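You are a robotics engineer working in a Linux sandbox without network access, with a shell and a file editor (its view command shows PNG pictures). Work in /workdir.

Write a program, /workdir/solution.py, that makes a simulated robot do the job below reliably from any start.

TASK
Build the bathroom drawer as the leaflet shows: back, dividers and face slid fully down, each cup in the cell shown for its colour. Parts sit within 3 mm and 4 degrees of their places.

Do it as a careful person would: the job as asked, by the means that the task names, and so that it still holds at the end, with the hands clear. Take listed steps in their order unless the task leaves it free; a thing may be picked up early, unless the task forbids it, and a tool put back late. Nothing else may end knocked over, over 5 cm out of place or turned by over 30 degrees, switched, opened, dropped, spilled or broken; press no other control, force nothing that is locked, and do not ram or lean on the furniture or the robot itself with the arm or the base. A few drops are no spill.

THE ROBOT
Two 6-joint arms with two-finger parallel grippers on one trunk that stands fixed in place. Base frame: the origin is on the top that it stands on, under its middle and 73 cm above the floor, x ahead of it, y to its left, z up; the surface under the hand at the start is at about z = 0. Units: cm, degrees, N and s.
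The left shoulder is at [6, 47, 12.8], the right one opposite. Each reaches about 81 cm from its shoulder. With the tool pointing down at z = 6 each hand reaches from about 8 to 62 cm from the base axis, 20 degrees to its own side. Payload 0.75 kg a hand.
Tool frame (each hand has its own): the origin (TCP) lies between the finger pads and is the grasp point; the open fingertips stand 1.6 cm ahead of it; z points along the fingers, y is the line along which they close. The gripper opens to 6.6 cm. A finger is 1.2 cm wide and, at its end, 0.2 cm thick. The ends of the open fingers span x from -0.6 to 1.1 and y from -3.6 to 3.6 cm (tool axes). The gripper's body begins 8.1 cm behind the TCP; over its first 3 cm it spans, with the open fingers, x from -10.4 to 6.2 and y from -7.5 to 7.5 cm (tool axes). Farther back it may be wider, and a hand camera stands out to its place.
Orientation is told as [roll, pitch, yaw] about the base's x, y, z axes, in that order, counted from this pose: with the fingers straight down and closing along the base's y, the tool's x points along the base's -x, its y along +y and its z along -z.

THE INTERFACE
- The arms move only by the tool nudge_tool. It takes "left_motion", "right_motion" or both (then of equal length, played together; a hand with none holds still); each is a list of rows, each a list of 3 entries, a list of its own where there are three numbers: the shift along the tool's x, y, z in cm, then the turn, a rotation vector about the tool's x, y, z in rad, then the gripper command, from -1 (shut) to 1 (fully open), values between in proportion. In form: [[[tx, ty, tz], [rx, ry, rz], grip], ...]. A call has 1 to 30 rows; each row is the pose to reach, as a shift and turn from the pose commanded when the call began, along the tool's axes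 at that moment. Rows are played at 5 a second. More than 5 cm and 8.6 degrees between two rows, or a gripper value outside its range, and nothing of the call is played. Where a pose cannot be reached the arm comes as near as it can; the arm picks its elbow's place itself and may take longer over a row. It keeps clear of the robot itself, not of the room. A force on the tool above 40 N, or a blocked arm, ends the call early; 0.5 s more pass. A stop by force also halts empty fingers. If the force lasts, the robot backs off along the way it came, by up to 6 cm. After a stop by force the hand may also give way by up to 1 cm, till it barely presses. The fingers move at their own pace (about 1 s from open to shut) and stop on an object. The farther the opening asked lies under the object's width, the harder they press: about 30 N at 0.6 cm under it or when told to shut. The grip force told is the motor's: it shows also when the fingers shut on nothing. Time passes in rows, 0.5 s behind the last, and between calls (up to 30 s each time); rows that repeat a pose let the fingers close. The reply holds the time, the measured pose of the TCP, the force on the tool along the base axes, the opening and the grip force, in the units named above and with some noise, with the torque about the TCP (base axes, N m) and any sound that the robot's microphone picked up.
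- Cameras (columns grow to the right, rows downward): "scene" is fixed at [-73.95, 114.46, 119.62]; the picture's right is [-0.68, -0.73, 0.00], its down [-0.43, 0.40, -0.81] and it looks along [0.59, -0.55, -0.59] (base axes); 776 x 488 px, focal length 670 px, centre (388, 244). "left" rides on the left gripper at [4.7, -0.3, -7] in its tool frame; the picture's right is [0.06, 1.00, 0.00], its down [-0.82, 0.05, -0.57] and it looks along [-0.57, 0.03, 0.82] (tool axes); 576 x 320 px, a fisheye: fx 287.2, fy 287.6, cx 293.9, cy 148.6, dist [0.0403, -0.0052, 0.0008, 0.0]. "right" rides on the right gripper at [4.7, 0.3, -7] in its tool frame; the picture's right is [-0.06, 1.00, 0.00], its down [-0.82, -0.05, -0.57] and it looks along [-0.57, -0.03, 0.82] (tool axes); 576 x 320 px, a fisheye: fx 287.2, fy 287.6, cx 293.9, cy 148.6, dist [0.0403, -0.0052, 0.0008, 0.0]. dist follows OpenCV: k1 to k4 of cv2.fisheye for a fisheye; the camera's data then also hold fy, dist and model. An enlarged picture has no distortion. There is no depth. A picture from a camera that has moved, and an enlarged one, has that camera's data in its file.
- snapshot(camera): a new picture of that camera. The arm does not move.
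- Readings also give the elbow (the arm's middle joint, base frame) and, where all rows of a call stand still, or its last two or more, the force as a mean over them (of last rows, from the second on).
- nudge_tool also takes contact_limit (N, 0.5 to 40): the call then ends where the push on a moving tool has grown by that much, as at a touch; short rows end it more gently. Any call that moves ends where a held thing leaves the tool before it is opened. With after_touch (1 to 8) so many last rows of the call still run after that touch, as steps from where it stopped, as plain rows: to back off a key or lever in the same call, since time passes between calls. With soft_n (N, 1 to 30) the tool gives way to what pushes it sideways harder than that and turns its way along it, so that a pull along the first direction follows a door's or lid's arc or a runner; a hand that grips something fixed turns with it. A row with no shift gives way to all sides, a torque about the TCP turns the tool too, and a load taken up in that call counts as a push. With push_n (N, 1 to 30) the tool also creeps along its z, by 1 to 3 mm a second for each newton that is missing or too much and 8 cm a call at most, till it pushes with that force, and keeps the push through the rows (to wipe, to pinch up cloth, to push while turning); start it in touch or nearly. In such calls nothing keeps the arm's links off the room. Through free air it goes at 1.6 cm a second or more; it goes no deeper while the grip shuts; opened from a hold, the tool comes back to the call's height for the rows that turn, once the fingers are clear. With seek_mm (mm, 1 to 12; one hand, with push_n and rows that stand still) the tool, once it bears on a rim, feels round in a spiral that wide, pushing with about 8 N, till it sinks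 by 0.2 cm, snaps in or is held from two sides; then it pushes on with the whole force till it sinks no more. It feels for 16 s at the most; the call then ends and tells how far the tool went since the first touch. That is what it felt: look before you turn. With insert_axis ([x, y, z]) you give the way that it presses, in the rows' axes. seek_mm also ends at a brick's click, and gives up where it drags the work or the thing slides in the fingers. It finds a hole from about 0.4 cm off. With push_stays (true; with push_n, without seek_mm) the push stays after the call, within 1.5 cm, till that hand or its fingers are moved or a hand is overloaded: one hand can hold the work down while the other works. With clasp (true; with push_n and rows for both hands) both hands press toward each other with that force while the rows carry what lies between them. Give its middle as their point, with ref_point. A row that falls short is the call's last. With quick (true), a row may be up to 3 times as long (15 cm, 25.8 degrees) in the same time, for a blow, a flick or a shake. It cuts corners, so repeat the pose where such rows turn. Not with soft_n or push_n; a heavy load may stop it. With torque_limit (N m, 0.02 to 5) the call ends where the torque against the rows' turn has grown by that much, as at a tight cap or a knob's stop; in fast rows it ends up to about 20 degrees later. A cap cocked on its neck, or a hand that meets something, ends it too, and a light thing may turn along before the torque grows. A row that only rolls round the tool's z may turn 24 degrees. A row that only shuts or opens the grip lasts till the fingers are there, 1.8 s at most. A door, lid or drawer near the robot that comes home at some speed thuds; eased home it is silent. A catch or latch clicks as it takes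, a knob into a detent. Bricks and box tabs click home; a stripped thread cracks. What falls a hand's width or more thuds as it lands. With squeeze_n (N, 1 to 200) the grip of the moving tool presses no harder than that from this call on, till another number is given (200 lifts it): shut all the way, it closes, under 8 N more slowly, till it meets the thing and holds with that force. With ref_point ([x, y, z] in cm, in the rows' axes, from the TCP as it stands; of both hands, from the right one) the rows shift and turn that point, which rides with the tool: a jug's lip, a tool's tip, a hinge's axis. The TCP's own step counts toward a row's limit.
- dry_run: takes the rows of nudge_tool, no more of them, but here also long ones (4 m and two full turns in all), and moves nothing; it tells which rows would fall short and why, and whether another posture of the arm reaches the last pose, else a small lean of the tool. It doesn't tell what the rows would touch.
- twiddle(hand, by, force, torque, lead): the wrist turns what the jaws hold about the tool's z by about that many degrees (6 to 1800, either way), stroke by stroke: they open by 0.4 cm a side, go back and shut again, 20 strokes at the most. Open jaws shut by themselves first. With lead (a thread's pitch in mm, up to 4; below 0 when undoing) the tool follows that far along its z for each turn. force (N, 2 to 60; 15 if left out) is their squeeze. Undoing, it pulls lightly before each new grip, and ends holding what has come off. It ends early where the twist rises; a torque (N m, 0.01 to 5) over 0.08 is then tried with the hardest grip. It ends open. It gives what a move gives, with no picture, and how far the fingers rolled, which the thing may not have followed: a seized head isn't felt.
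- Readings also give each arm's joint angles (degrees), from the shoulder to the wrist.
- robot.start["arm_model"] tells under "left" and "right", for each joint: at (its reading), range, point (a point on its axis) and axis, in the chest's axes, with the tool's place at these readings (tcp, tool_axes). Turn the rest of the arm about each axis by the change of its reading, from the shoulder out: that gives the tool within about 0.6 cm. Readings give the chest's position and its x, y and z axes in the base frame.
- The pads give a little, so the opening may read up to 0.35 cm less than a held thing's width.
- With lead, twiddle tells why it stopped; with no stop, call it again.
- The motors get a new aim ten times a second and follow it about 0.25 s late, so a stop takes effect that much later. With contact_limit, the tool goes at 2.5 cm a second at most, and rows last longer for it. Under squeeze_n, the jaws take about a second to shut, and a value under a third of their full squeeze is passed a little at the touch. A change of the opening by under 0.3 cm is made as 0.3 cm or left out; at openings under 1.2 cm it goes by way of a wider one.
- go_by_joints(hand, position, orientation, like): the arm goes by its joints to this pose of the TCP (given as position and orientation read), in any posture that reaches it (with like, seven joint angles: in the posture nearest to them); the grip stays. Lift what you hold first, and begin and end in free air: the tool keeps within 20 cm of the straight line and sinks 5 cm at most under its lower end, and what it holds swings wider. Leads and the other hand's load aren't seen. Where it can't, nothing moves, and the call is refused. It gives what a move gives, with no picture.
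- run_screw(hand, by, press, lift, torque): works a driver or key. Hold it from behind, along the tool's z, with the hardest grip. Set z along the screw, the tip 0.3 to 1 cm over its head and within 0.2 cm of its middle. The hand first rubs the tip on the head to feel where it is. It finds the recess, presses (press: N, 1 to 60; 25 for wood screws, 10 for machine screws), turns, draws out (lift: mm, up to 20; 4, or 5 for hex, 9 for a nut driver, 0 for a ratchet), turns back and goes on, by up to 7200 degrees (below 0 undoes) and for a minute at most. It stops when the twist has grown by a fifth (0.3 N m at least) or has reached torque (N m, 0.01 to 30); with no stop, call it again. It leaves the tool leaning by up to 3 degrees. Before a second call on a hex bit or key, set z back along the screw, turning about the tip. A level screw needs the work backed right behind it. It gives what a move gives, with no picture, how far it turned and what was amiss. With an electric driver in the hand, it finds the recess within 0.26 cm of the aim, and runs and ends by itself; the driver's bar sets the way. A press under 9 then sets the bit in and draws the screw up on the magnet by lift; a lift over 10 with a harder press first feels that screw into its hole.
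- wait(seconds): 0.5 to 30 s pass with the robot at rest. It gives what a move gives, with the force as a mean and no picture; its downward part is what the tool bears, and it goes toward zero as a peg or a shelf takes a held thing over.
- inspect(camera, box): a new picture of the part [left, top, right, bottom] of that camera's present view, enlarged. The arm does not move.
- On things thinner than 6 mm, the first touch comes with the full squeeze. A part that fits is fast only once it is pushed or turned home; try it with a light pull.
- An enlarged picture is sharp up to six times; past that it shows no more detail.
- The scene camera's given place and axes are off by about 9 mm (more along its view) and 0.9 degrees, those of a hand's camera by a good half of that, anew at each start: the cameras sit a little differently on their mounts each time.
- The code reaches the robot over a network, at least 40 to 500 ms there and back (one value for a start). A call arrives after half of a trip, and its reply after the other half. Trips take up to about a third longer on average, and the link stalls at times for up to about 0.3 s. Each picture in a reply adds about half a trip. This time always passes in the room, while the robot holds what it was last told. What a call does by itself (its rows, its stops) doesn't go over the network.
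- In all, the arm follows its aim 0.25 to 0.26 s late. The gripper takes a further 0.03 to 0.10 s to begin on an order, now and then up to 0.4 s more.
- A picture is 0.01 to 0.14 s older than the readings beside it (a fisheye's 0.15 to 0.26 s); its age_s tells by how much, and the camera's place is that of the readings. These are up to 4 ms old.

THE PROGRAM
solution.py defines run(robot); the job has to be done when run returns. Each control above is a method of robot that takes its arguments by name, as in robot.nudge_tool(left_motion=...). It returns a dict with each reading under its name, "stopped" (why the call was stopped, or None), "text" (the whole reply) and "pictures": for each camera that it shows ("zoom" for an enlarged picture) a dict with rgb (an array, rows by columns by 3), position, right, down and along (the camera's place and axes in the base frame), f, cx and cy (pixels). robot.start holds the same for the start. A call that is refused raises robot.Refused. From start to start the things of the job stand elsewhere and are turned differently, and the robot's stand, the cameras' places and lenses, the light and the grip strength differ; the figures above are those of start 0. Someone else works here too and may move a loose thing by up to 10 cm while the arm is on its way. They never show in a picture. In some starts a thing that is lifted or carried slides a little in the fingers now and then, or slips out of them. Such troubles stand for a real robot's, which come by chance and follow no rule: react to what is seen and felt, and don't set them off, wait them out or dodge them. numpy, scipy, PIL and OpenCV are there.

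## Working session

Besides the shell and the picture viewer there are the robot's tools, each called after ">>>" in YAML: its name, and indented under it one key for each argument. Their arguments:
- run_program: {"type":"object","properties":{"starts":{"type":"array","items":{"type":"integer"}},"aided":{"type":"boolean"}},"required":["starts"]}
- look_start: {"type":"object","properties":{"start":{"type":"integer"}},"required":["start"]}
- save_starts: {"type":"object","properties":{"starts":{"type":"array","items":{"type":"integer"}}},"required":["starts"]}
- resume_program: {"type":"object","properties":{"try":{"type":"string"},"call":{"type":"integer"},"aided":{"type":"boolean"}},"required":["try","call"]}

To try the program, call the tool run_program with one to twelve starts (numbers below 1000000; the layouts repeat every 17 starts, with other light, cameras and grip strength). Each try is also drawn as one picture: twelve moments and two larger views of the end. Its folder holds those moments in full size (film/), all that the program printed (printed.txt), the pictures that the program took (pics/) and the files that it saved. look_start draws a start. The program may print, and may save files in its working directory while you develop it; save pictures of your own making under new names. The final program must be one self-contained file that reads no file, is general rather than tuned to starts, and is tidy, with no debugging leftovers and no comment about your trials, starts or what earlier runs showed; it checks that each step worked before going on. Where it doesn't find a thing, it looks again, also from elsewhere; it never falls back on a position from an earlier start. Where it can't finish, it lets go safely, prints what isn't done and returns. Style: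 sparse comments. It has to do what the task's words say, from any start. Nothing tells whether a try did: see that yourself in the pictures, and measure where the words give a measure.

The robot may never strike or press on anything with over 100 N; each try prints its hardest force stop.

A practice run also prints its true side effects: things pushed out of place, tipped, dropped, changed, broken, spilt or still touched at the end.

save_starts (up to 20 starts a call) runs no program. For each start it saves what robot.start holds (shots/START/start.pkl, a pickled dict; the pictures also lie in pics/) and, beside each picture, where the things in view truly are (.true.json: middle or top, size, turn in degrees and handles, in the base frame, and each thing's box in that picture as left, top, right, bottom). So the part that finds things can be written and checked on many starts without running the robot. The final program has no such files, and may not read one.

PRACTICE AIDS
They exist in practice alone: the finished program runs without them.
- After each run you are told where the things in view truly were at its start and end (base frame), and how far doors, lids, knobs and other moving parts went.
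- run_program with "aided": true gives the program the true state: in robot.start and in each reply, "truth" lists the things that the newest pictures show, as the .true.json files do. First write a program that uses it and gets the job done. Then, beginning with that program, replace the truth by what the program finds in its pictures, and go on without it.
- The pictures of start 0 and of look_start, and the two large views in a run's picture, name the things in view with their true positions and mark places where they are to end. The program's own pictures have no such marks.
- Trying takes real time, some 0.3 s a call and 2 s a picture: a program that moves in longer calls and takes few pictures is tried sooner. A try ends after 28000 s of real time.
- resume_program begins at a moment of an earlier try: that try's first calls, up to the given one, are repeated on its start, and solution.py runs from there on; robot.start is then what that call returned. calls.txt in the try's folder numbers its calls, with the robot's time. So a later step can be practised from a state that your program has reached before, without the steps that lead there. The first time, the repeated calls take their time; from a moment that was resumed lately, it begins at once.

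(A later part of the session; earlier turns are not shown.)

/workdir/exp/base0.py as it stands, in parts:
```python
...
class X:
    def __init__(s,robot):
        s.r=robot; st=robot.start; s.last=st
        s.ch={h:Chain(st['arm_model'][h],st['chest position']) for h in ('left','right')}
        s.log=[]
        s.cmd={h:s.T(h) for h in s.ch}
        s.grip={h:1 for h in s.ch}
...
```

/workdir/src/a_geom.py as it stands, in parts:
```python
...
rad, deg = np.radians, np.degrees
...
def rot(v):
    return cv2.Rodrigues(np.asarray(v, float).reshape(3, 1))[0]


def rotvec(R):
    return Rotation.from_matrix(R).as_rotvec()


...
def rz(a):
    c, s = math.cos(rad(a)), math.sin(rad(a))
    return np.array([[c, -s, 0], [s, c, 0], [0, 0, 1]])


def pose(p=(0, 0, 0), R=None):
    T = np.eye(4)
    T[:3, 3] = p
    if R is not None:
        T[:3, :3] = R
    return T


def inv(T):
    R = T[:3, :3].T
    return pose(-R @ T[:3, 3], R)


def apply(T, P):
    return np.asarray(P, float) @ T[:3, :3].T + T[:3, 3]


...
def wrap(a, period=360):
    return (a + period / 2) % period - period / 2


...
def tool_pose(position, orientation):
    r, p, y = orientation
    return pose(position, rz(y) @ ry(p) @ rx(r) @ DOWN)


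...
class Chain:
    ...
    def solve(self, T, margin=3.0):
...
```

View /workdir/view/m1.png

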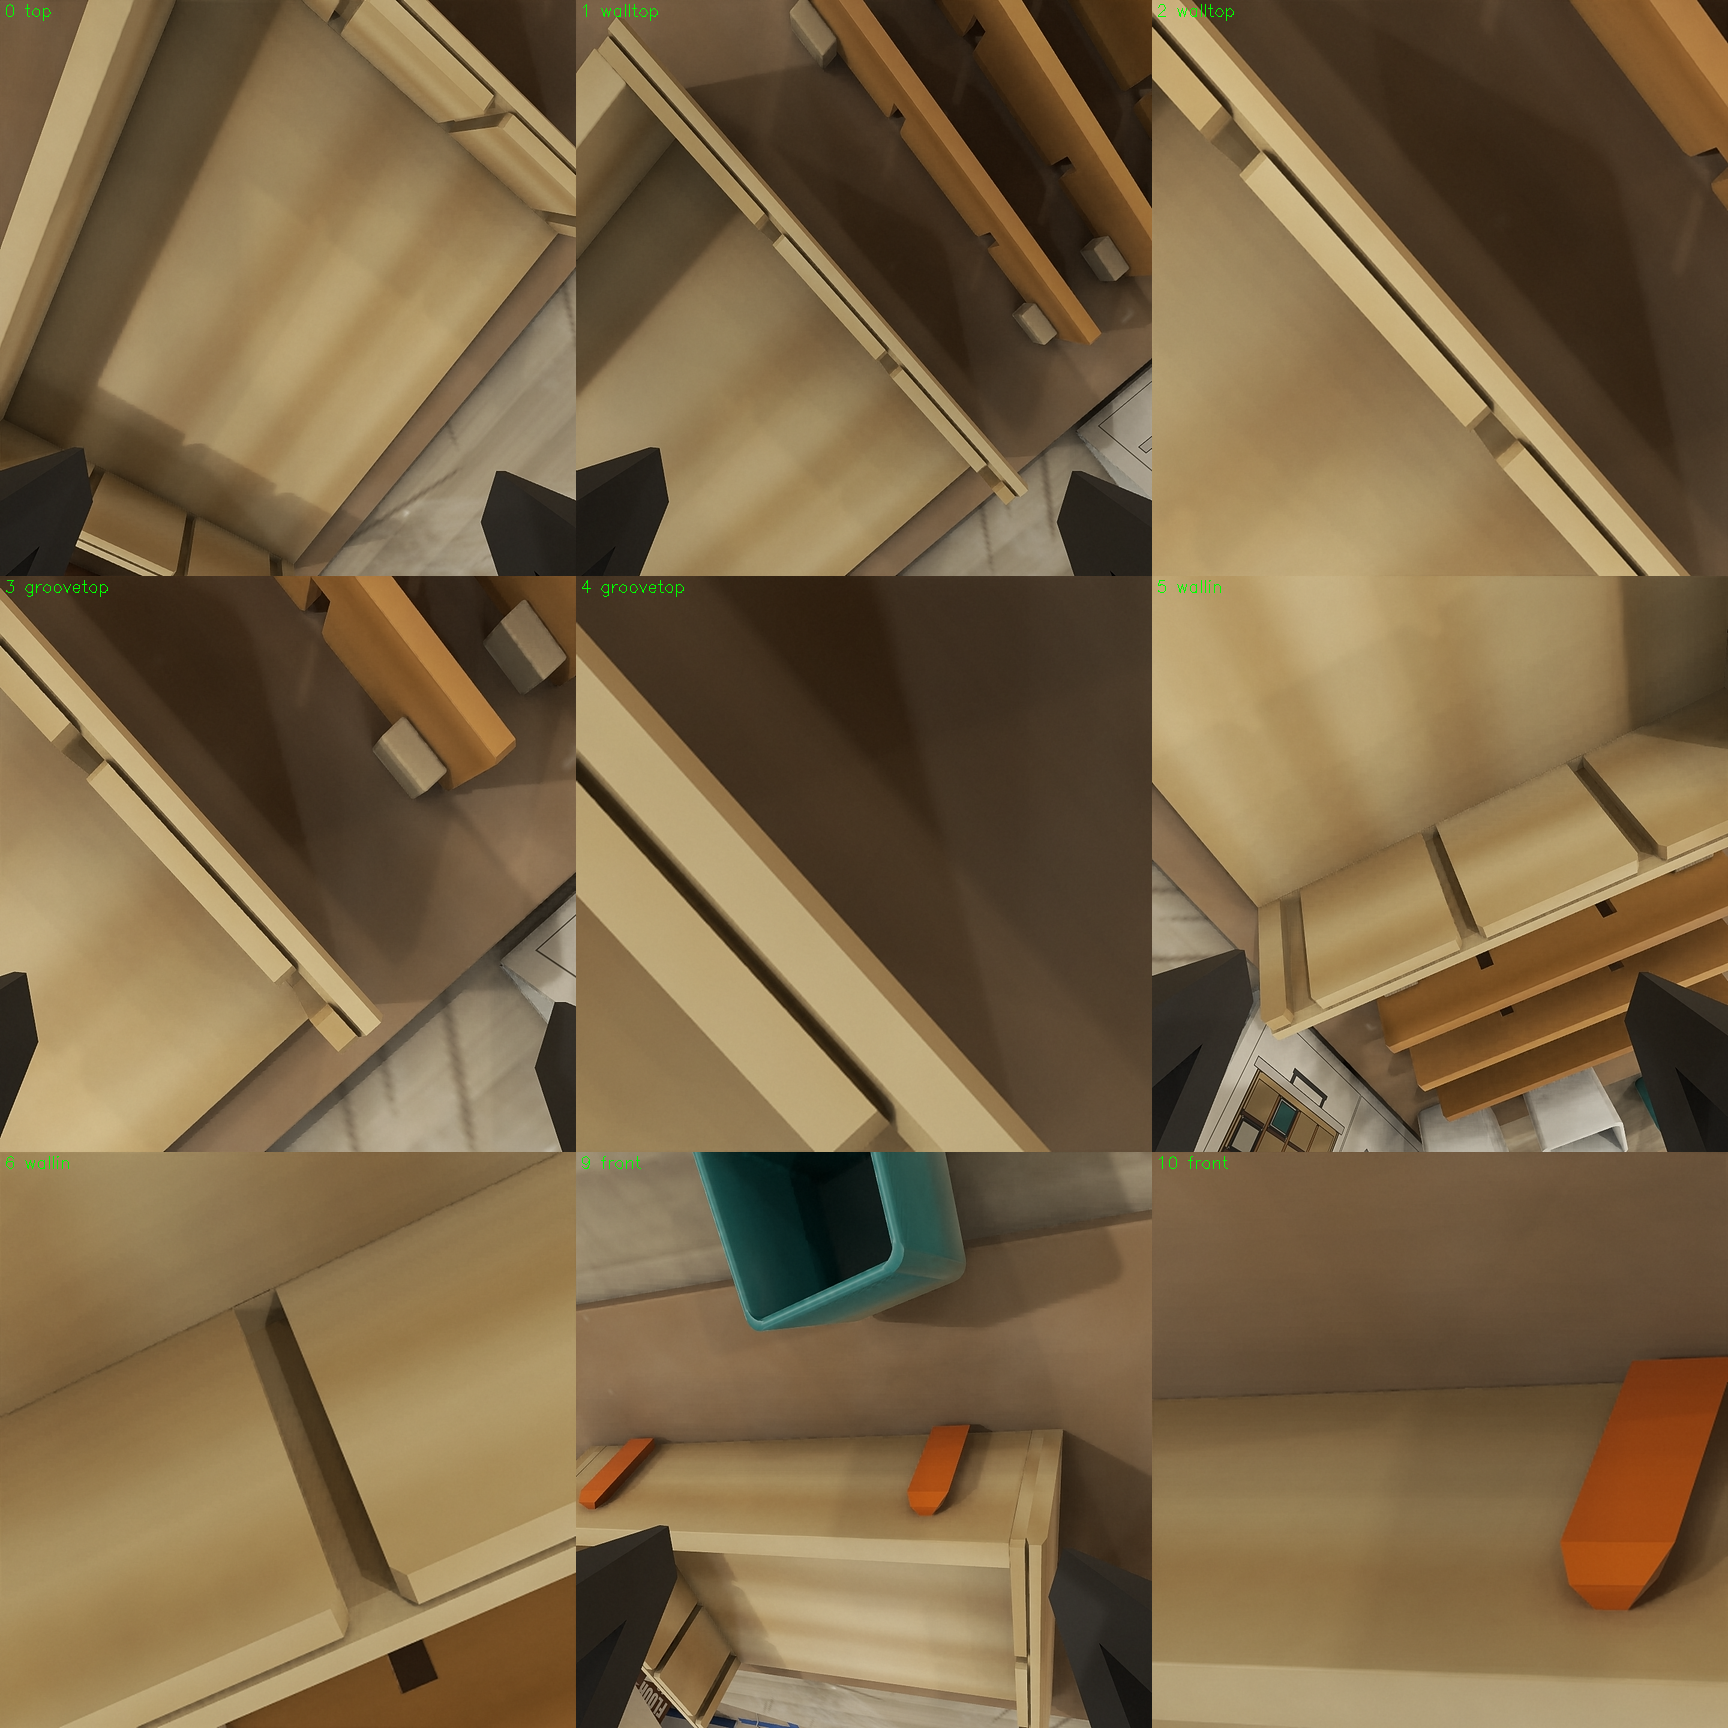

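View /workdir/view/m.png

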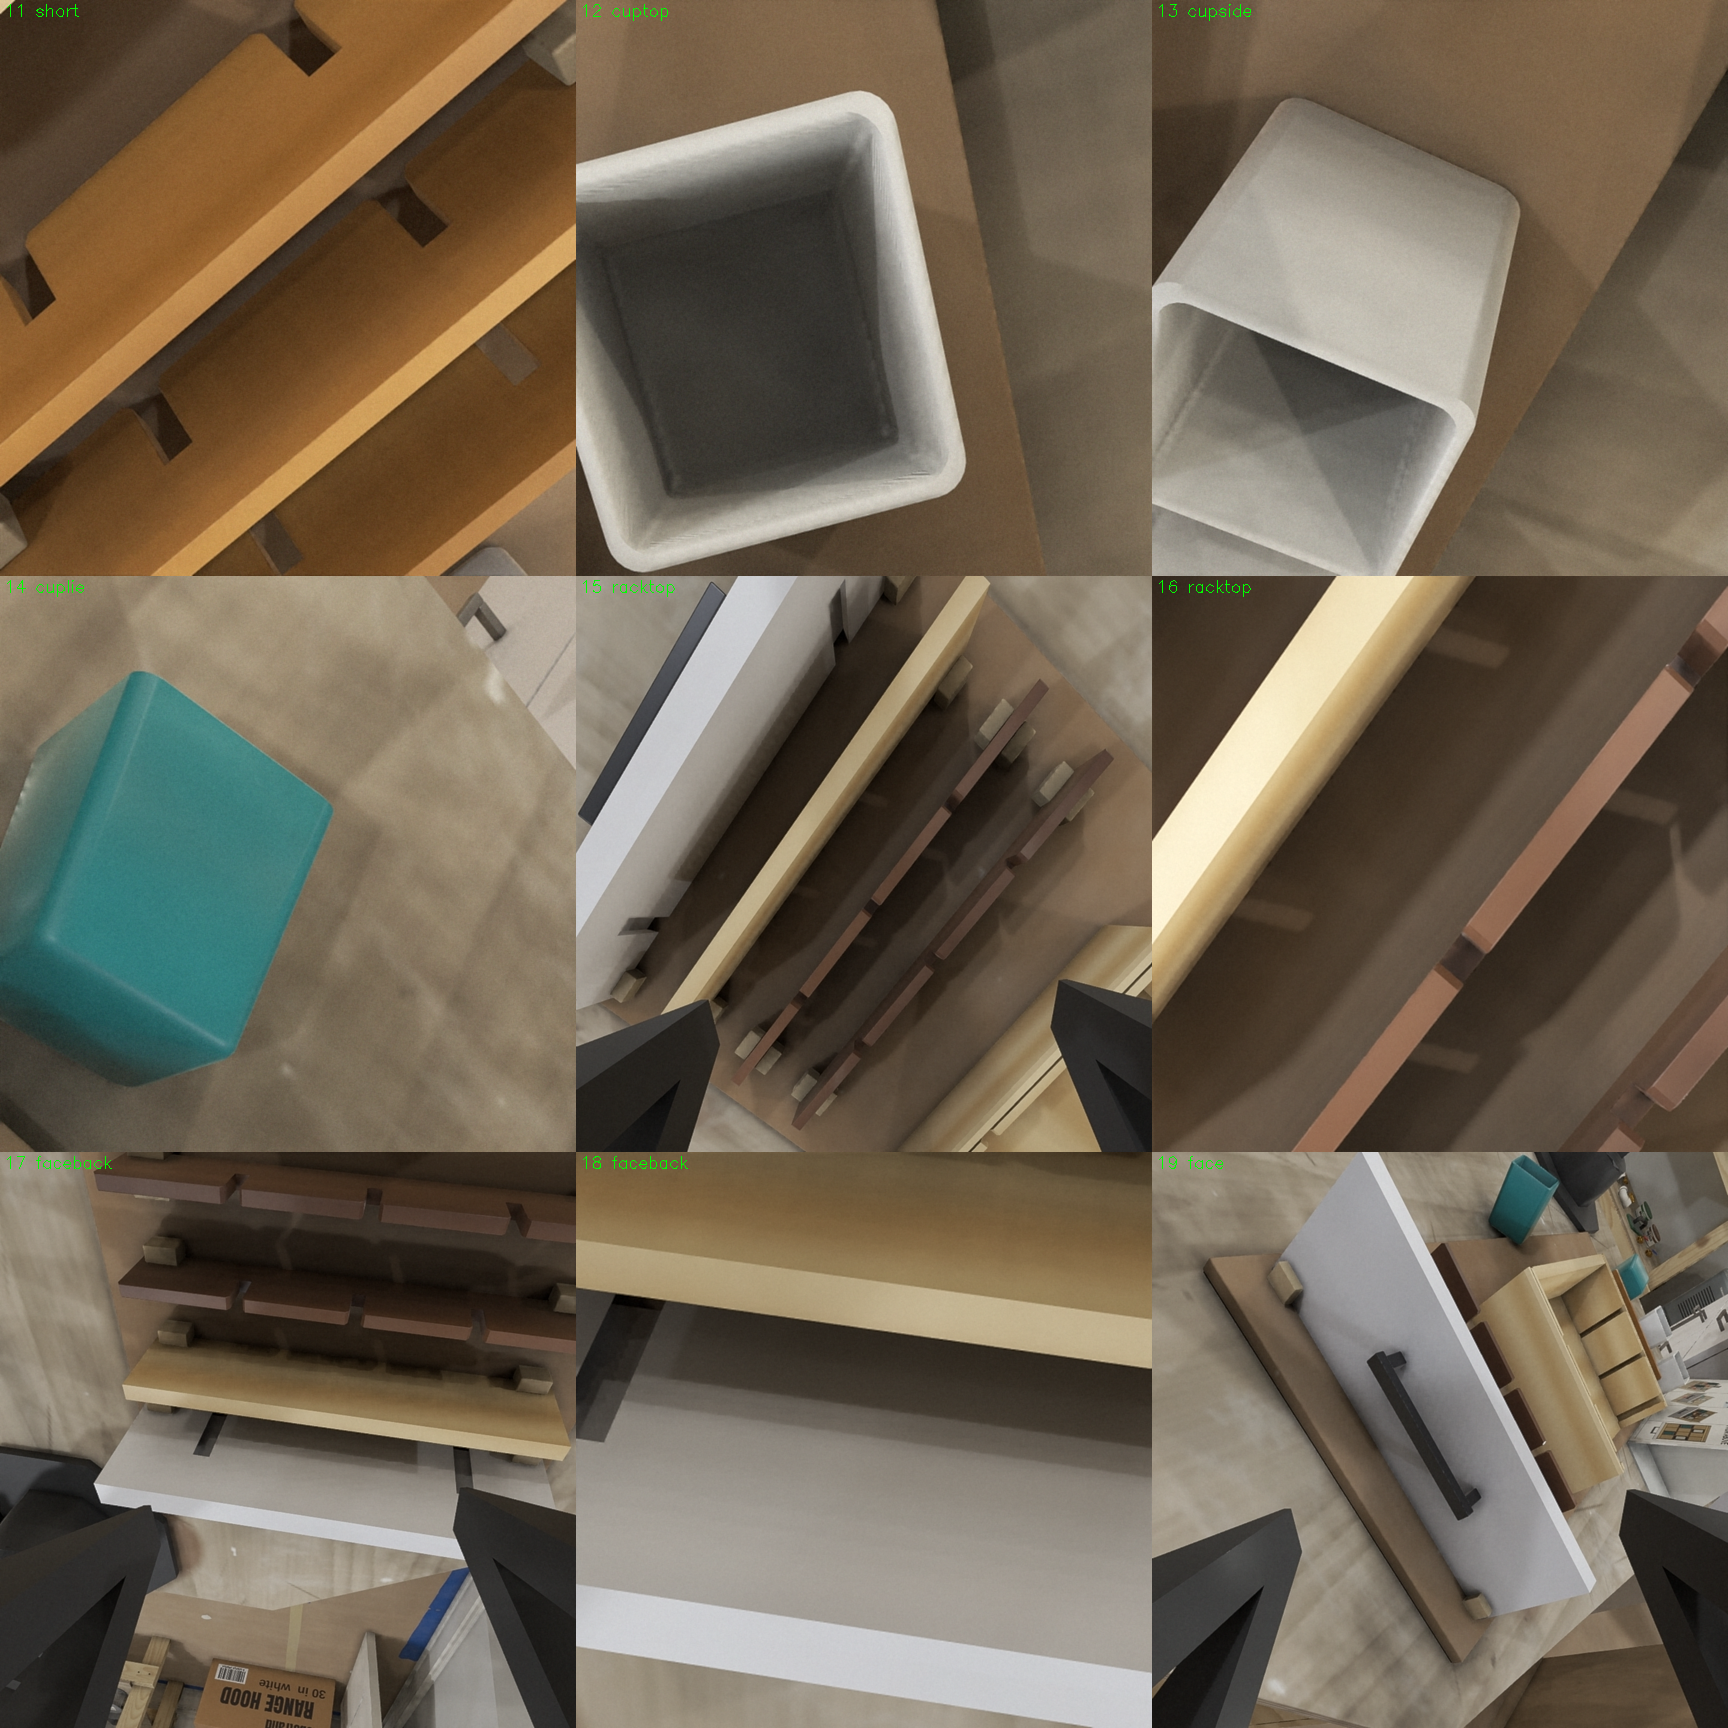

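```bash
cd /workdir && cat > src/b_vision.py <<'EOF'


# ---------------------------------------------------------------- edge models and pictures

class Body:
    """A rigid thing: boxes that hide what lies behind them, and edges to look for."""

    def __init__(self, boxes, edges, spacing=0.5):
        self.boxes = np.array(boxes, float).reshape(-1, 2, 3)
        self.edges = np.array(edges, float).reshape(-1, 2, 3)
        points, along, index = [], [], []
        for k, (a, b) in enumerate(self.edges):
            length = np.linalg.norm(b - a)
            n = max(1, int(round(length / (spacing if length > 3 else 0.3))))
            points.append(a + np.outer((np.arange(n) + 0.5) / n, b - a))
            along.append(np.tile((b - a) / length, (n, 1)))
            index.append(np.full(n, k))
        self.points, self.along, self.index = np.vstack(points), np.vstack(along), np.concatenate(index)
        self.low, self.high = self.boxes[:, 0].min(0), self.boxes[:, 1].max(0)
        self.middle = (self.low + self.high) / 2
        self.corners = np.array(list(itertools.product(*zip(self.low, self.high))))


def box_edges(low, high):
    corners = list(itertools.product(*zip(low, high)))
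    return [(a, b) for a, b in itertools.combinations(corners, 2)
            if sum(u != v for u, v in zip(a, b)) == 1]


def hidden_by(boxes, T, points, eye, shrink=0.03):
    Ti = inv(T)
    P, E = apply(Ti, points), apply(Ti, eye)
    d = P - E
    d = np.where(np.abs(d) < 1e-9, 1e-9, d)[:, None, :]
    t0, t1 = (boxes[None, :, 0] + shrink - E) / d, (boxes[None, :, 1] - shrink - E) / d
    near, far = np.minimum(t0, t1).max(2), np.maximum(t0, t1).min(2)
    return ((near < far) & (near < 1) & (far > 0)).any(1)


class View:
    """An undistorted picture with its camera's pose as read."""

    def __init__(self, picture):
        self.rgb = np.ascontiguousarray(picture["rgb"], np.uint8)
        self.f, self.c = float(picture["f"]), np.array([picture["cx"], picture["cy"]], float) - 0.5
        u, _, vt = np.linalg.svd(np.column_stack([picture["right"], picture["down"], picture["along"]]))
        self.read = pose(picture["position"], u @ vt)
        self.T = self.read.copy()
        self.size = np.array(self.rgb.shape[1::-1])
        self.blocked = np.zeros(self.rgb.shape[:2], bool)
        log = np.log(self.rgb.astype(np.float32) + 14)
        mix = np.array([[0.3, 0.5, 0.2], [1.1, -1.1, 0], [0.4, 0.4, -0.8]], np.float32)
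        self.feature = cv2.GaussianBlur(log @ mix.T, (0, 0), 0.8)
        self._maps = {}

    def pixels(self, C):
        return self.f * C[..., :2] / np.maximum(C[..., 2:], 1e-3) + self.c

    def project(self, P):
        return self.pixels(apply(inv(self.T), P))

    def rays(self, uv):
        d = (np.asarray(uv, float) - self.c) / self.f
        d = np.concatenate([d, np.ones(d.shape[:-1] + (1,))], -1) @ self.T[:3, :3].T
        return d / np.linalg.norm(d, axis=-1, keepdims=True)

    def on_level(self, uv, z):
        d = self.rays(uv)
        return self.T[:3, 3] + d * ((z - self.T[2, 3]) / np.minimum(d[..., 2:], -1e-3))

    def shows(self, uv, border=3):
        ok = ((uv > border) & (uv < self.size - 1 - border)).all(-1)
        ij = np.where(ok[..., None], uv, 0).astype(int)
        return ok & ~self.blocked[ij[..., 1], ij[..., 0]]

    def colours(self, uv, image=None):
        uv = np.asarray(uv, np.float32).reshape(-1, 1, 2)
        image = self.rgb if image is None else image
        return cv2.remap(image, uv, None, cv2.INTER_LINEAR, borderMode=cv2.BORDER_REPLICATE)[:, 0]

    def edge_maps(self, blur):
        """Edge strength by direction, saturated and spread over about `blur` pixels."""
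        if blur not in self._maps:
            smooth = cv2.GaussianBlur(self.feature, (0, 0), 0.7)
            gx, gy = (cv2.Sobel(smooth, cv2.CV_32F, a, 1 - a, scale=1 / 8) for a in (1, 0))
            xx, yy, xy = (gx * gx).sum(2), (gy * gy).sum(2), (gx * gy).sum(2)
            strength = np.sqrt(xx + yy)
            strength = strength ** 2 / (strength ** 2 + 0.03 ** 2)
            strength[self.blocked] = 0
            angle = 0.5 * np.arctan2(2 * xy, xx - yy)
            kernel = cv2.getStructuringElement(cv2.MORPH_ELLIPSE, (2 * int(blur) + 1,) * 2)
            maps = []
            for k in range(12):
                m = strength * np.exp(-(wrap(deg(angle) - 15 * k, 180) / 14) ** 2).astype(np.float32)
                m = cv2.dilate(cv2.GaussianBlur(m, (0, 0), 1.0), kernel)
                maps.append(cv2.GaussianBlur(m, (0, 0), 0.6 * blur))
            self._maps[blur] = np.array(maps)
        return self._maps[blur]

    def edge_scores(self, P, D, poses, blur):
        """Edge support of sample points for each of many poses in the camera's frame."""
        maps, poses = self.edge_maps(blur), np.asarray(poses, np.float32)
        P, D, scores = P.astype(np.float32), D.astype(np.float32), []
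        for part in np.array_split(poses, max(1, len(poses) * len(P) // 200000)):
            Rt = part[:, :3, :3].transpose(0, 2, 1)
            C, A = P @ Rt + part[:, None, :3, 3], D @ Rt
            uv = self.pixels(C)
            t = A[..., :2] * C[..., 2:] - C[..., :2] * A[..., 2:]
            bins = np.rint(np.arctan2(t[..., 0], -t[..., 1]) * (12 / np.pi)).astype(int) % 12
            ok = ((uv >= 0) & (uv < self.size - 1)).all(-1) & (C[..., 2] > 1)
            ij = np.where(ok[..., None], uv + 0.5, 0).astype(int)
            scores.append((maps[bins, ij[..., 1], ij[..., 0]] * ok).mean(1))
        return np.concatenate(scores)

    def nearest_edges(self, uv, normal, reach):
        """Offsets along the normals to the most plausible edges, and their weights."""
        n = int(reach) + 2
        steps = np.arange(-n, n + 1, dtype=np.float32)
        tangent = normal[:, ::-1] * [-1, 1]
        profile = 0
        for side in (-2.0, 0.0, 2.0):
            grid = (uv + side * tangent)[:, None] + steps[None, :, None] * normal[:, None]
            profile = profile + cv2.remap(self.feature, grid.astype(np.float32), None, cv2.INTER_LINEAR,
                                          borderMode=cv2.BORDER_REPLICATE) / 3
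        g = np.linalg.norm(profile[:, 2:] - profile[:, :-2], axis=2) / 2
        left, mid, right = g[:, :-2], g[:, 1:-1], g[:, 2:]
        offset = steps[2:-2] + 0.5 * (left - right) / np.minimum(left - 2 * mid + right, -1e-9)
        merit = mid ** 2 / (mid ** 2 + 0.03 ** 2) * ((mid >= left) & (mid > right) & (mid > 0.011))
        best = np.argmax(merit * np.exp(-np.minimum(np.abs(offset) / (0.8 * reach), 9) ** 2), 1)
        rows = np.arange(len(uv))
        weight = merit[rows, best]
        return np.where(weight > 0, offset[rows, best], 0), weight


class Thing:
    def __init__(self, body, T):
        self.body, self.T = body, T


def visible_samples(view, thing, others=()):
    P = apply(thing.T, thing.body.points)
    C = apply(inv(view.T), P)
    keep = np.flatnonzero((C[:, 2] > 2) & view.shows(view.pixels(C)))
    for other in [thing] + [o for o in others if o is not thing]:
        if len(keep):
            keep = keep[~hidden_by(other.body.boxes, other.T, P[keep], view.T[:3, 3])]
    return keep


def match_edges(view, thing, keep, reach):
    """Pixel residuals, weights, world points and the residuals' gradients by those points."""
    P = apply(thing.T, thing.body.points[keep])
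    C = apply(inv(view.T), P)
    A = thing.body.along[keep] @ (view.T[:3, :3].T @ thing.T[:3, :3]).T
    t = A[:, :2] * C[:, 2:] - C[:, :2] * A[:, 2:]
    length = np.linalg.norm(t, axis=1, keepdims=True) + 1e-9
    normal = t[:, ::-1] * [-1, 1] / length
    offset, weight = view.nearest_edges(view.pixels(C), normal, reach)
    weight = weight * np.clip(length[:, 0] / C[:, 2] / 0.4, 0, 1)
    G = np.column_stack([normal, -(normal * C[:, :2]).sum(1) / C[:, 2]]) * (view.f / C[:, 2:])
    return offset, weight, P, G @ view.T[:3, :3].T


class Free:
    """A pose that a fit may change, with how far it is thought to be off (cm, degrees)."""

    def __init__(self, owners, pivot, shift, turn, axes=None):
        self.owners = owners if isinstance(owners, list) else [owners]
        self.pivot = np.array(pivot, float)
        self.sigma = np.concatenate([np.broadcast_to(shift, 3), rad(np.broadcast_to(turn, 3))])
        self.axes = np.eye(3) if axes is None else axes
        self.moved = np.zeros(6)

    def motion(self, step):
        R = rot(self.axes @ step[3:])
        return pose(self.pivot + self.axes @ step[:3] - R @ self.pivot, R)

    def move(self, step):
        M = self.motion(step)
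        for owner in self.owners:
            owner.T = M @ owner.T
        self.pivot = self.pivot + self.axes @ step[:3]
        self.moved = self.moved + step


def refine(pairs, frees, others=(), reaches=(10, 6, 4, 2.5, 2.5)):
    """Fit the free poses to the edges of (view, thing) pairs; returns their covariance."""
    n = 6 * len(frees)
    prior = np.concatenate([1 / f.sigma ** 2 for f in frees])
    H = np.diag(prior)
    for reach in reaches:
        rows, offsets, weights = [np.zeros((0, n))], [np.zeros(0)], [np.zeros(0)]
        for view, thing in pairs:
            keep = visible_samples(view, thing, others)
            if len(keep) < 3:
                continue
            offset, weight, P, G = match_edges(view, thing, keep, reach)
            J = np.zeros((len(keep), n))
            for k, free in enumerate(frees):
                sign = any(o is thing for o in free.owners) - any(o is view for o in free.owners)
                J[:, 6 * k:6 * k + 6] = sign * np.hstack([G @ free.axes, np.cross(P - free.pivot, G) @ free.axes])
            crowd = np.bincount(thing.body.index[keep])[thing.body.index[keep]]
            rows.append(J), offsets.append(offset), weights.append(weight / np.sqrt(1 + crowd / 8))
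        J, r, w = np.vstack(rows), np.concatenate(offsets), np.concatenate(weights)
        moved = np.concatenate([f.moved for f in frees])
        step = np.zeros(n)
        for scale in (0.6 * reach, 0.35 * reach, 0.25 * reach, 0.25 * reach):
            k = w / (1 + ((r - J @ step) / scale) ** 2) ** 2 / max(0.7, 0.2 * reach) ** 2
            H = J.T @ (J * k[:, None]) + np.diag(prior)
            step = np.linalg.solve(H, J.T @ (k * r) - prior * moved)
        for k, free in enumerate(frees):
            free.move(step[6 * k:6 * k + 6])
    return np.linalg.inv(H)


def support(view, thing, others=()):
    """Share of the thing's visible edge samples that lie on an edge, and their number."""
    keep = visible_samples(view, thing, others)
    if len(keep) < 3:
        return 0.0, 0
    offset, weight, _, _ = match_edges(view, thing, keep, 2.5)
    return float(np.mean(np.sqrt(weight) * np.exp(-(offset / 1.3) ** 2))), len(keep)


def motions(free, steps):
    R = Rotation.from_rotvec(steps[:, 3:] @ free.axes.T).as_matrix()
    M = np.tile(np.eye(4), (len(steps), 1, 1))
    M[:, :3, :3], M[:, :3, 3] = R, free.pivot + steps[:, :3] @ free.axes.T - R @ free.pivot
    return M


def search(pairs, free, others=(), blur=5, count=4000, tries=4):
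    """Find a pose that may be far off: score random guesses, improve the best, keep the one that fits."""
    rng = np.random.default_rng(1)
    samples = []
    for view, thing in pairs:
        keep = visible_samples(view, thing, others)
        if len(keep) >= 3:
            samples.append((view, thing, keep))
    total = sum(len(keep) for _, _, keep in samples)
    if not total:
        return 0.0
    samples = [(v, t, keep[::1 + total // 220]) for v, t, keep in samples]

    def score(steps, spread):
        M, result = motions(free, steps), 0
        for view, thing, keep in samples:
            between = np.linalg.inv(M) if any(o is view for o in free.owners) else M
            result = result + len(keep) * view.edge_scores(
                thing.body.points[keep], thing.body.along[keep], inv(view.T) @ between @ thing.T, spread)
        return result / sum(len(s[2]) for s in samples) - 0.002 * ((steps / free.sigma) ** 2).sum(1)

    steps = rng.normal(size=(count, 6)) * free.sigma
    steps[0] = 0
    steps = steps[np.argsort(-score(steps, blur))[:12]]
    for width, spread in ((0.3, blur), (0.2, blur), (0.12, blur), (0.08, 2), (0.05, 2)):
        cloud = steps[:, None] + rng.normal(size=(len(steps), 50, 6)) * free.sigma * width
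        cloud[:, 0] = steps
        scores = score(cloud.reshape(-1, 6), spread).reshape(len(steps), -1)
        steps = cloud[np.arange(len(steps)), scores.argmax(1)]
    start = [o.T for o in free.owners], free.pivot, free.moved
    results = []
    for step in steps[np.argsort(-scores.max(1))[:tries]]:
        free.move(step)
        refine(pairs, [free], others, (7, 5, 3.5, 2.5))
        shares = np.array([support(v, t, others) for v, t in pairs])
        fit = shares[:, 0] @ shares[:, 1] / max(shares[:, 1].sum(), 0.7 * total)
        results.append((fit - 0.002 * ((free.moved / free.sigma) ** 2).sum(),
                        ([o.T for o in free.owners], free.pivot, free.moved)))
        restore(free, start)
    fit, best = max(results, key=lambda r: r[0])
    restore(free, best)
    return float(fit)


def restore(free, state):
    for owner, T in zip(free.owners, state[0]):
        owner.T = T
    free.pivot, free.moved = state[1:]
EOF
cat > dev.py <<'EOF'
import pickle, json, glob, sys, time
import numpy as np, cv2
np.set_printoptions(precision=3,suppress=True,linewidth=170)
def load(*names):
    g={}
    for n in names: exec(compile(open(f'/workdir/src/{n}.py').read(),n,'exec'),g)
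    return g
def montage(ims, cols, out, size=None):
    if size: ims=[cv2.resize(i,size,interpolation=cv2.INTER_AREA) for i in ims]
    h=max(i.shape[0] for i in ims); w=max(i.shape[1] for i in ims)
    rows=(len(ims)+cols-1)//cols
    M=np.zeros((rows*h,cols*w,3),np.uint8)
    for k,i in enumerate(ims):
        M[k//cols*h:k//cols*h+i.shape[0],k%cols*w:k%cols*w+i.shape[1]]=i
    cv2.imwrite(out,M)
def overlay(g,view,things,others=(),label='',scale=1):
    im=np.ascontiguousarray(view.rgb[...,::-1])
    if scale!=1: im=cv2.resize(im,None,fx=scale,fy=scale,interpolation=cv2.INTER_CUBIC)
    for t in things:
        keep=g['visible_samples'](view,t,others)
        if len(keep)<3: continue
        off,w,P,G=g['match_edges'](view,t,keep,2.5)
        for uv,o,ww in zip(view.project(P),off,w):
            c=(0,255,0) if ww>0 and abs(o)<1.2 else (0,0,255)
            p=(uv+0.5)*scale-0.5
            cv2.circle(im,(int(round(p[0]*4)),int(round(p[1]*4))),4,c,-1,cv2.LINE_AA,2)
    cv2.putText(im,label,(4,16),0,0.55,(255,255,0),1,cv2.LINE_AA)
    return im
EOF
cat > exp/par.py <<'EOF'
PAR=dict(W=13.0,D=20.7,H=7.0,wi=11.8,wo=12.48,wl=12.3,fw=1.2,fl=0.6,g1=6.95,g2=13.0,g3=19.2,gw=0.34,gb=0.49,ch=0.2,
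  kx=8.0,kw=0.9,kd=0.6,kh=5.0,
  LL=12.25,LH=4.5,LT=0.3,lp=6.05,sw=0.34,sd=2.25,sc=0.2,SL=8.7,sp=3.025,ssd=2.25,BH=6.4,BT=0.45,
  FW=14.0,FH=9.5,FT=1.5,fc=0.0,hx=5.5,hw=0.5,hz=4.75,hd=2.6,fs=0.65,fsh=5.8)
def models(g,p):
    Body,box_edges=g['Body'],g['box_edges']
    globals().update(p)
    E=[];B=[((-W,0,0),(W,D,fl)),((-wi,0,0),(wi,fw,H))]
    E+=[((-wi,0,H),(wi,0,H)),((-wi,fw,H),(wi,fw,H)),((-W,0,0),(W,0,0)),((-W,D,0),(W,D,0)),((-wi,D,fl),(wi,D,fl)),((-wi,fw,fl),(wi,fw,fl))]
    spans=[(0,g1-gw),(g1+gw,g2-gw),(g2+gw,g3-gb),(g3+gb,D)]
    for s in (-1,1):
        def bx(x0,x1,y0,y1,z0,z1): B.append(((min(s*x0,s*x1),y0,z0),(max(s*x0,s*x1),y1,z1)))
        def e(a,b): E.append(((s*a[0],a[1],a[2]),(s*b[0],b[1],b[2])))
        bx(wl,W,0,D,0,H-ch); bx(wo,W,0,D,0,H)
        e((W,0,H),(W,D,H)); e((W,0,0),(W,D,0)); e((W,0,0),(W,0,H)); e((W,D,0),(W,D,H)); e((wi,fw,fl),(wi,fw,H))
        e((wi,D,fl),(wi,D,H)); e((wi,0,H),(W,0,H)); e((wi,D,H),(W,D,H))
        for k,(a,b) in enumerate(spans):
            bx(wi,wl+.1,a,b,0,H-ch)
            a2=a+ch*(k>0); b2=b-ch*(k<3); bx(wi,wl,a2,b2,0,H)
            if k<3:
                e((wi,max(a2,fw),H),(wi,b2,H)); e((wl,a2,H),(wl,b2,H)); e((wi,b,fl),(wi,b,H-ch)); e((wi,max(a,fw),fl),(wi,b,fl))
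            if k>0: e((wi,a,fl),(wi,a,H-ch))
        bx(kx-kw*.7,kx+kw*.7,-kd,0,0,kh)
        e((kx-kw,-kd,0),(kx-kw,-kd,kh)); e((kx+kw,-kd,0),(kx+kw,-kd,kh)); e((kx-kw,-kd,0),(kx+kw,-kd,0))
    M={'shell':Body(B,E)}
    def plate(L,T,Hh,slots,up,depth):
        xs=[-L]+[v for c in slots for v in (c-sw,c+sw)]+[L]
        z0,z1=(0,Hh) if up else (Hh,0); zs=z1+(z0-z1)*depth/Hh; zc=z1+(z0-z1)*sc/Hh
        B=[((-L,-T,min(z0,zs)),(L,T,max(z0,zs)))]; E=[]
        for k in range(0,len(xs),2):
            B.append(((xs[k],-T,0),(xs[k+1],T,Hh)))
            for y in (-T,T):
                E.append(((xs[k]+sc*(k>0),y,z1),(xs[k+1]-sc*(k<len(xs)-2),y,z1)))
        for y in (-T,T):
            E+=[((-L,y,z0),(L,y,z0)),((-L,y,0),(-L,y,Hh)),((L,y,0),(L,y,Hh))]
            for c in slots: E+=[((c-sw,y,zc),(c-sw,y,zs)),((c+sw,y,zc),(c+sw,y,zs)),((c-sw,y,zs),(c+sw,y,zs))]
        for x in (-L,L):
            for z in (0,Hh): E.append(((x,-T,z),(x,T,z)))
        return Body(B,E)
    M['long']=plate(LL,LT,LH,[-lp,0,lp],True,sd); M['short']=plate(SL,LT,LH,[-sp,sp],False,ssd)
    M['back']=Body([((-LL,-BT,0),(LL,BT,BH))],box_edges((-LL,-BT,0),(LL,BT,BH)))
    f=((-FW,-FT,0),(FW,0,FH)); h=((-hx-hw*2,-FT-hd,hz-hw),(hx+hw*2,-FT-hd+2*hw,hz+hw))
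    E=box_edges(*f)+box_edges(*h)
    for s in (-1,1): E+=[((s*kx-fs,0,0.6),(s*kx-fs,0,fsh)),((s*kx+fs,0,0.6),(s*kx+fs,0,fsh)),((s*kx-fs,0,fsh),(s*kx+fs,0,fsh))]
    M['face']=Body([f,h],E)
    b=((-15,-39,0),(15,39,1.2)); M['board']=Body([b],[e for e in box_edges(*b) if e[0][2]>1 and e[1][2]>1],1.0)
    return M
EOF
cat > exp/fit1.py <<'EOF'
import sys; sys.path[:0]=['/workdir','/workdir/exp']
from dev import *
from par import *
g=load('a_geom','b_vision'); globals().update({k:v for k,v in g.items() if not k.startswith('__')})
M=models(g,PAR)
def world(M):
    w=[Thing(M['shell'],pose([33.6-10.05,4,1.2],rz(-90)))]
    w+=[Thing(M['back'],pose([31.5,-24.8,1.2]))]+[Thing(M['long'],pose([31.5,y,1.2])) for y in(-16,-20.3)]
    w+=[Thing(M['short'],pose([33.5,y,1.2])) for y in(23,27,31)]+[Thing(M['face'],pose([31.5,-31.3+2.05,1.2])),Thing(M['board'],pose([31.5,4,0]))]
    return w
if __name__=='__main__':
  out=[];ims=[]
  for run in ('003_start11','004_start11','004_start28','004_start45'):
    log=pickle.load(open(f'runs/{run}/log.pkl','rb'))
    for k,e in enumerate(log):
        if e['pic']['f']>800 or e['name'].startswith(('cup','leaf','above')): continue
        v=View(e['pic']); w=world(M)
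        v.blocked=cv2.dilate(((v.rgb.max(2)<62)&(np.ptp(v.rgb,axis=2)<9)&(np.arange(576)[:,None]>330)).astype(np.uint8),np.ones((7,7)))>0
        h=e['cam']; T=tool_pose(e['last'][h+'_position'],e['last'][h+'_orientation'])
        t=time.time()
        fr=Free(v,T[:3,3],0.5,2.5); s=search([(v,t_) for t_ in w],fr,w,blur=8,count=6000)
        D=v.T@inv(v.read); Tt=D@T
        print(run,k,e['name'],h,'fit %.2f'%s,'tcp err',Tt[:3,3]-T[:3,3],'rot tool',deg(rotvec(T[:3,:3].T@Tt[:3,:3])).round(1),'q',e['last'][h+'_joint angles'],'%.1fs'%(time.time()-t))
        out.append((run,k,v.T,s))
        if run=='004_start11': ims.append(overlay(g,v,w,w,f'{k} {s:.2f}'))
  pickle.dump(out,open('exp/fit1.pkl','wb'))
  montage(ims[:12],4,'view/m.png',(432,432))
EOF
python3 exp/fit1.py
```

```text
003_start11 2 side left fit 0.76 tcp err [ 0.001  0.32  -1.276] rot tool [-0.3  3.4  2.8] q [48.8, 14.8, 0.0, 78.1, 21.0, 66.6, -45.5] 0.7s
003_start11 4 shorttop left fit 0.76 tcp err [-0.394  0.229 -0.456] rot tool [-3.3 -0.2  0.2] q [29.9, 11.5, 0.0, 65.2, 7.3, 117.6, 31.9] 0.6s
003_start11 5 shortside left fit 0.81 tcp err [-0.307  0.573 -0.899] rot tool [1.5 3.3 2.2] q [7.0, -13.0, 0.0, 114.7, 18.8, 77.9, -86.5] 0.6s
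003_start11 6 rackside right fit 0.73 tcp err [-0.14  -0.38   0.395] rot tool [4.  3.1 1.6] q [58.4, 27.2, 0.0, 54.8, -9.5, 113.7, 145.4] 0.6s
003_start11 7 front right fit 0.66 tcp err [-0.202 -0.172  0.806] rot tool [-1.7  3.   6. ] q [73.5, 2.9, 0.0, 99.5, -6.5, 57.1, 69.3] 0.5s
003_start11 8 face right fit 0.64 tcp err [0.192 0.251 0.947] rot tool [ 1.8 -4.6  3.2] q [-11.0, -16.9, 0.0, 114.7, 27.7, 89.2, -102.9] 0.8s
004_start11 0 top left fit 0.79 tcp err [-0.074  0.473 -0.624] rot tool [-2.9  1.8  0.4] q [56.9, 32.9, 0.0, 34.8, -0.2, 112.7, -2.8] 0.5s
004_start11 1 walltop left fit 0.83 tcp err [-0.198  0.556 -0.418] rot tool [-3.1  1.4  0.4] q [47.5, 27.1, 0.0, 52.0, 1.1, 111.8, 2.2] 0.6s
004_start11 3 groovetop left fit 0.77 tcp err [-0.344  0.492 -0.205] rot tool [-2.9  1.6 -0. ] q [41.2, 45.6, 0.0, 36.0, -0.2, 118.2, -3.9] 0.5s
004_start11 5 wallin left fit 0.76 tcp err [ 0.01  -0.084 -0.468] rot tool [ 0.  -3.6  0.1] q [51.4, 42.4, 0.0, 39.1, -4.2, 115.8, 115.2] 0.6s
004_start11 7 wallin2 left fit 0.81 tcp err [-0.238  0.161 -1.329] rot tool [0.7 3.4 3.1] q [38.0, 6.0, 0.0, 95.3, 30.8, 59.3, -62.3] 0.6s
004_start11 9 front left fit 0.60 tcp err [ 0.258  0.099 -0.762] rot tool [-2.2 -1.2  3.5] q [75.5, -18.4, 0.0, 121.6, -5.7, 52.8, 66.4] 0.6s
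004_start11 11 keytop left fit 0.73 tcp err [ 0.182  0.777 -0.362] rot tool [-3.2  1.6  1.2] q [63.1, 21.9, 0.0, 74.9, 0.6, 97.1, 3.1] 0.4s
004_start11 13 short left fit 0.78 tcp err [-0.089  0.011 -0.369] rot tool [-1.  -3.4  0.1] q [47.4, 29.8, 0.0, 54.9, 0.4, 116.8, 99.2] 0.6s
004_start11 18 racktop right fit 0.58 tcp err [-0.281  0.151  0.42 ] rot tool [-4.8 -0.3  1.3] q [46.5, 20.2, 0.0, 59.1, -2.4, 117.5, 0.8] 0.6s
004_start11 20 faceback right fit 0.68 tcp err [-0.111 -0.338  0.268] rot tool [3.1 3.9 1.2] q [53.8, 21.3, 0.0, 59.7, -9.8, 118.0, 130.6] 0.6s
004_start11 22 face right fit 0.63 tcp err [ 0.841 -0.465  0.717] rot tool [-4.4 -2.3  0.5] q [-32.9, 13.8, 0.0, 100.3, 37.1, 119.1, -16.0] 0.7s
004_start11 23 facetop right fit 0.62 tcp err [-0.219  0.336  0.373] rot tool [-4.9 -0.6  1.1] q [28.0, 5.4, 0.0, 78.4, 1.3, 117.3, -1.9] 0.6s
004_start11 24 front right fit 0.61 tcp err [-0.231 -0.09   0.903] rot tool [-3.1  2.4  5.9] q [73.2, 5.6, 0.0, 95.7, -1.6, 60.2, 51.0] 0.6s
004_start11 26 walltop right fit 0.77 tcp err [-0.506 -0.291  0.476] rot tool [-2.1 -4.5  2.4] q [62.4, 32.6, 0.0, 40.8, -8.8, 105.7, -59.2] 0.5s
004_start28 0 walltop left fit 0.80 tcp err [0.407 0.753 0.248] rot tool [-3.1  1.1  0.6] q [47.4, 25.5, 0.0, 53.1, 1.1, 111.4, 2.8] 0.5s
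004_start28 2 groovetop left fit 0.75 tcp err [0.332 0.637 0.423] rot tool [-2.9  1.4  0.1] q [41.2, 45.5, 0.0, 36.2, -0.1, 118.1, -4.0] 0.4s
004_start28 4 wallin left fit 0.74 tcp err [-0.146 -0.07   0.263] rot tool [ 0.1 -3.7  0.3] q [51.4, 42.5, 0.0, 39.1, -4.3, 115.8, 115.0] 0.5s
004_start28 6 wallin2 left fit 0.79 tcp err [ 0.389  0.49  -0.736] rot tool [0.7 3.1 3.2] q [38.0, 5.9, 0.0, 95.3, 30.8, 59.3, -62.5] 0.8s
004_start28 8 front left fit 0.53 tcp err [ 0.279  0.272 -0.132] rot tool [-2.9 -1.5  3.2] q [75.3, -18.1, 0.0, 121.3, -5.4, 53.1, 66.0] 0.5s
004_start28 10 short left fit 0.77 tcp err [-0.063  0.087  0.372] rot tool [-0.9 -3.6  0.3] q [47.3, 29.7, 0.0, 55.0, 0.3, 116.7, 99.4] 0.6s
004_start28 15 racktop right fit 0.61 tcp err [ 0.007 -0.428  0.781] rot tool [-4.  -0.5  1.6] q [46.9, 21.6, 0.0, 58.1, -2.5, 117.6, 1.2] 0.6s
004_start28 17 faceback right fit 0.70 tcp err [-0.455  0.07   0.497] rot tool [3.6 3.7 1.4] q [53.7, 21.7, 0.0, 59.5, -9.8, 118.2, 130.6] 0.6s
004_start28 19 face right fit 0.66 tcp err [ 0.524 -0.957  0.702] rot tool [-3.7 -2.5  0.8] q [-32.8, 13.7, 0.0, 100.5, 37.1, 118.8, -15.9] 0.7s
004_start28 20 facetop right fit 0.66 tcp err [-0.06  -0.298  0.679] rot tool [-4.2 -1.1  1.5] q [27.9, 5.4, 0.0, 78.3, 1.3, 117.4, -2.0] 0.6s
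004_start28 21 front right fit 0.70 tcp err [-0.311 -0.775  0.886] rot tool [-2.4  2.1  6. ] q [73.2, 5.6, 0.0, 95.6, -1.6, 60.4, 51.2] 0.5s
004_start28 23 walltop right fit 0.78 tcp err [ 0.288 -0.413  0.774] rot tool [-1.4 -4.7  2.7] q [62.4, 32.4, 0.0, 41.2, -9.0, 105.6, -58.9] 0.5s
004_start45 0 walltop left fit 0.82 tcp err [ 0.038  0.187 -0.004] rot tool [-3.1  1.   0.8] q [47.8, 25.3, 0.0, 53.3, 1.0, 111.2, 3.0] 0.5s
004_start45 2 groovetop left fit 0.74 tcp err [-0.082  0.085  0.173] rot tool [-2.8  1.3  0.3] q [41.2, 45.9, 0.0, 35.8, -0.1, 118.3, -3.8] 0.4s
004_start45 4 wallin left fit 0.73 tcp err [ 0.284 -0.072  0.045] rot tool [ 0.2 -3.9  0.5] q [51.5, 42.5, 0.0, 38.9, -4.4, 115.9, 115.0] 0.6s
004_start45 6 wallin2 left fit 0.82 tcp err [-0.281  0.165 -0.769] rot tool [0.8 3.1 3.5] q [38.1, 6.0, 0.0, 95.2, 30.7, 59.3, -62.1] 0.6s
004_start45 8 front left fit 0.61 tcp err [ 0.4    0.103 -0.218] rot tool [-2.2 -1.6  3.9] q [75.3, -18.2, 0.0, 121.4, -5.3, 53.1, 66.0] 0.6s
004_start45 10 short left fit 0.75 tcp err [ 0.311 -0.051  0.053] rot tool [-0.8 -3.7  0.5] q [47.3, 29.8, 0.0, 55.0, 0.2, 116.9, 99.4] 0.6s
004_start45 15 racktop right fit 0.61 tcp err [ 0.058 -0.362 -0.692] rot tool [-4.2  0.1  1.8] q [47.0, 21.7, 0.0, 57.9, -2.7, 117.8, 1.2] 0.6s
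004_start45 17 faceback right fit 0.67 tcp err [-0.738 -1.    -0.589] rot tool [3.5 4.4 1.7] q [53.8, 21.7, 0.0, 59.6, -9.7, 118.0, 130.4] 0.6s
004_start45 19 face right fit 0.68 tcp err [ 0.555  0.154 -0.237] rot tool [-3.9 -1.8  1. ] q [-32.9, 13.8, 0.0, 100.3, 37.0, 118.9, -16.0] 0.8s
004_start45 20 facetop right fit 0.64 tcp err [-0.059 -0.249 -0.797] rot tool [-4.4 -0.2  1.6] q [27.9, 5.4, 0.0, 78.5, 1.2, 117.3, -2.2] 0.6s
004_start45 21 front right fit 0.54 tcp err [ 0.255 -0.244 -0.273] rot tool [-2.5  2.8  6.3] q [73.2, 5.6, 0.0, 95.7, -1.4, 60.2, 51.0] 0.6s
004_start45 23 walltop right fit 0.68 tcp err [ 0.075  0.34  -0.506] rot tool [-2.1 -3.3  2.8] q [62.3, 32.7, 0.0, 40.6, -8.9, 106.0, -59.0] 0.5s
```

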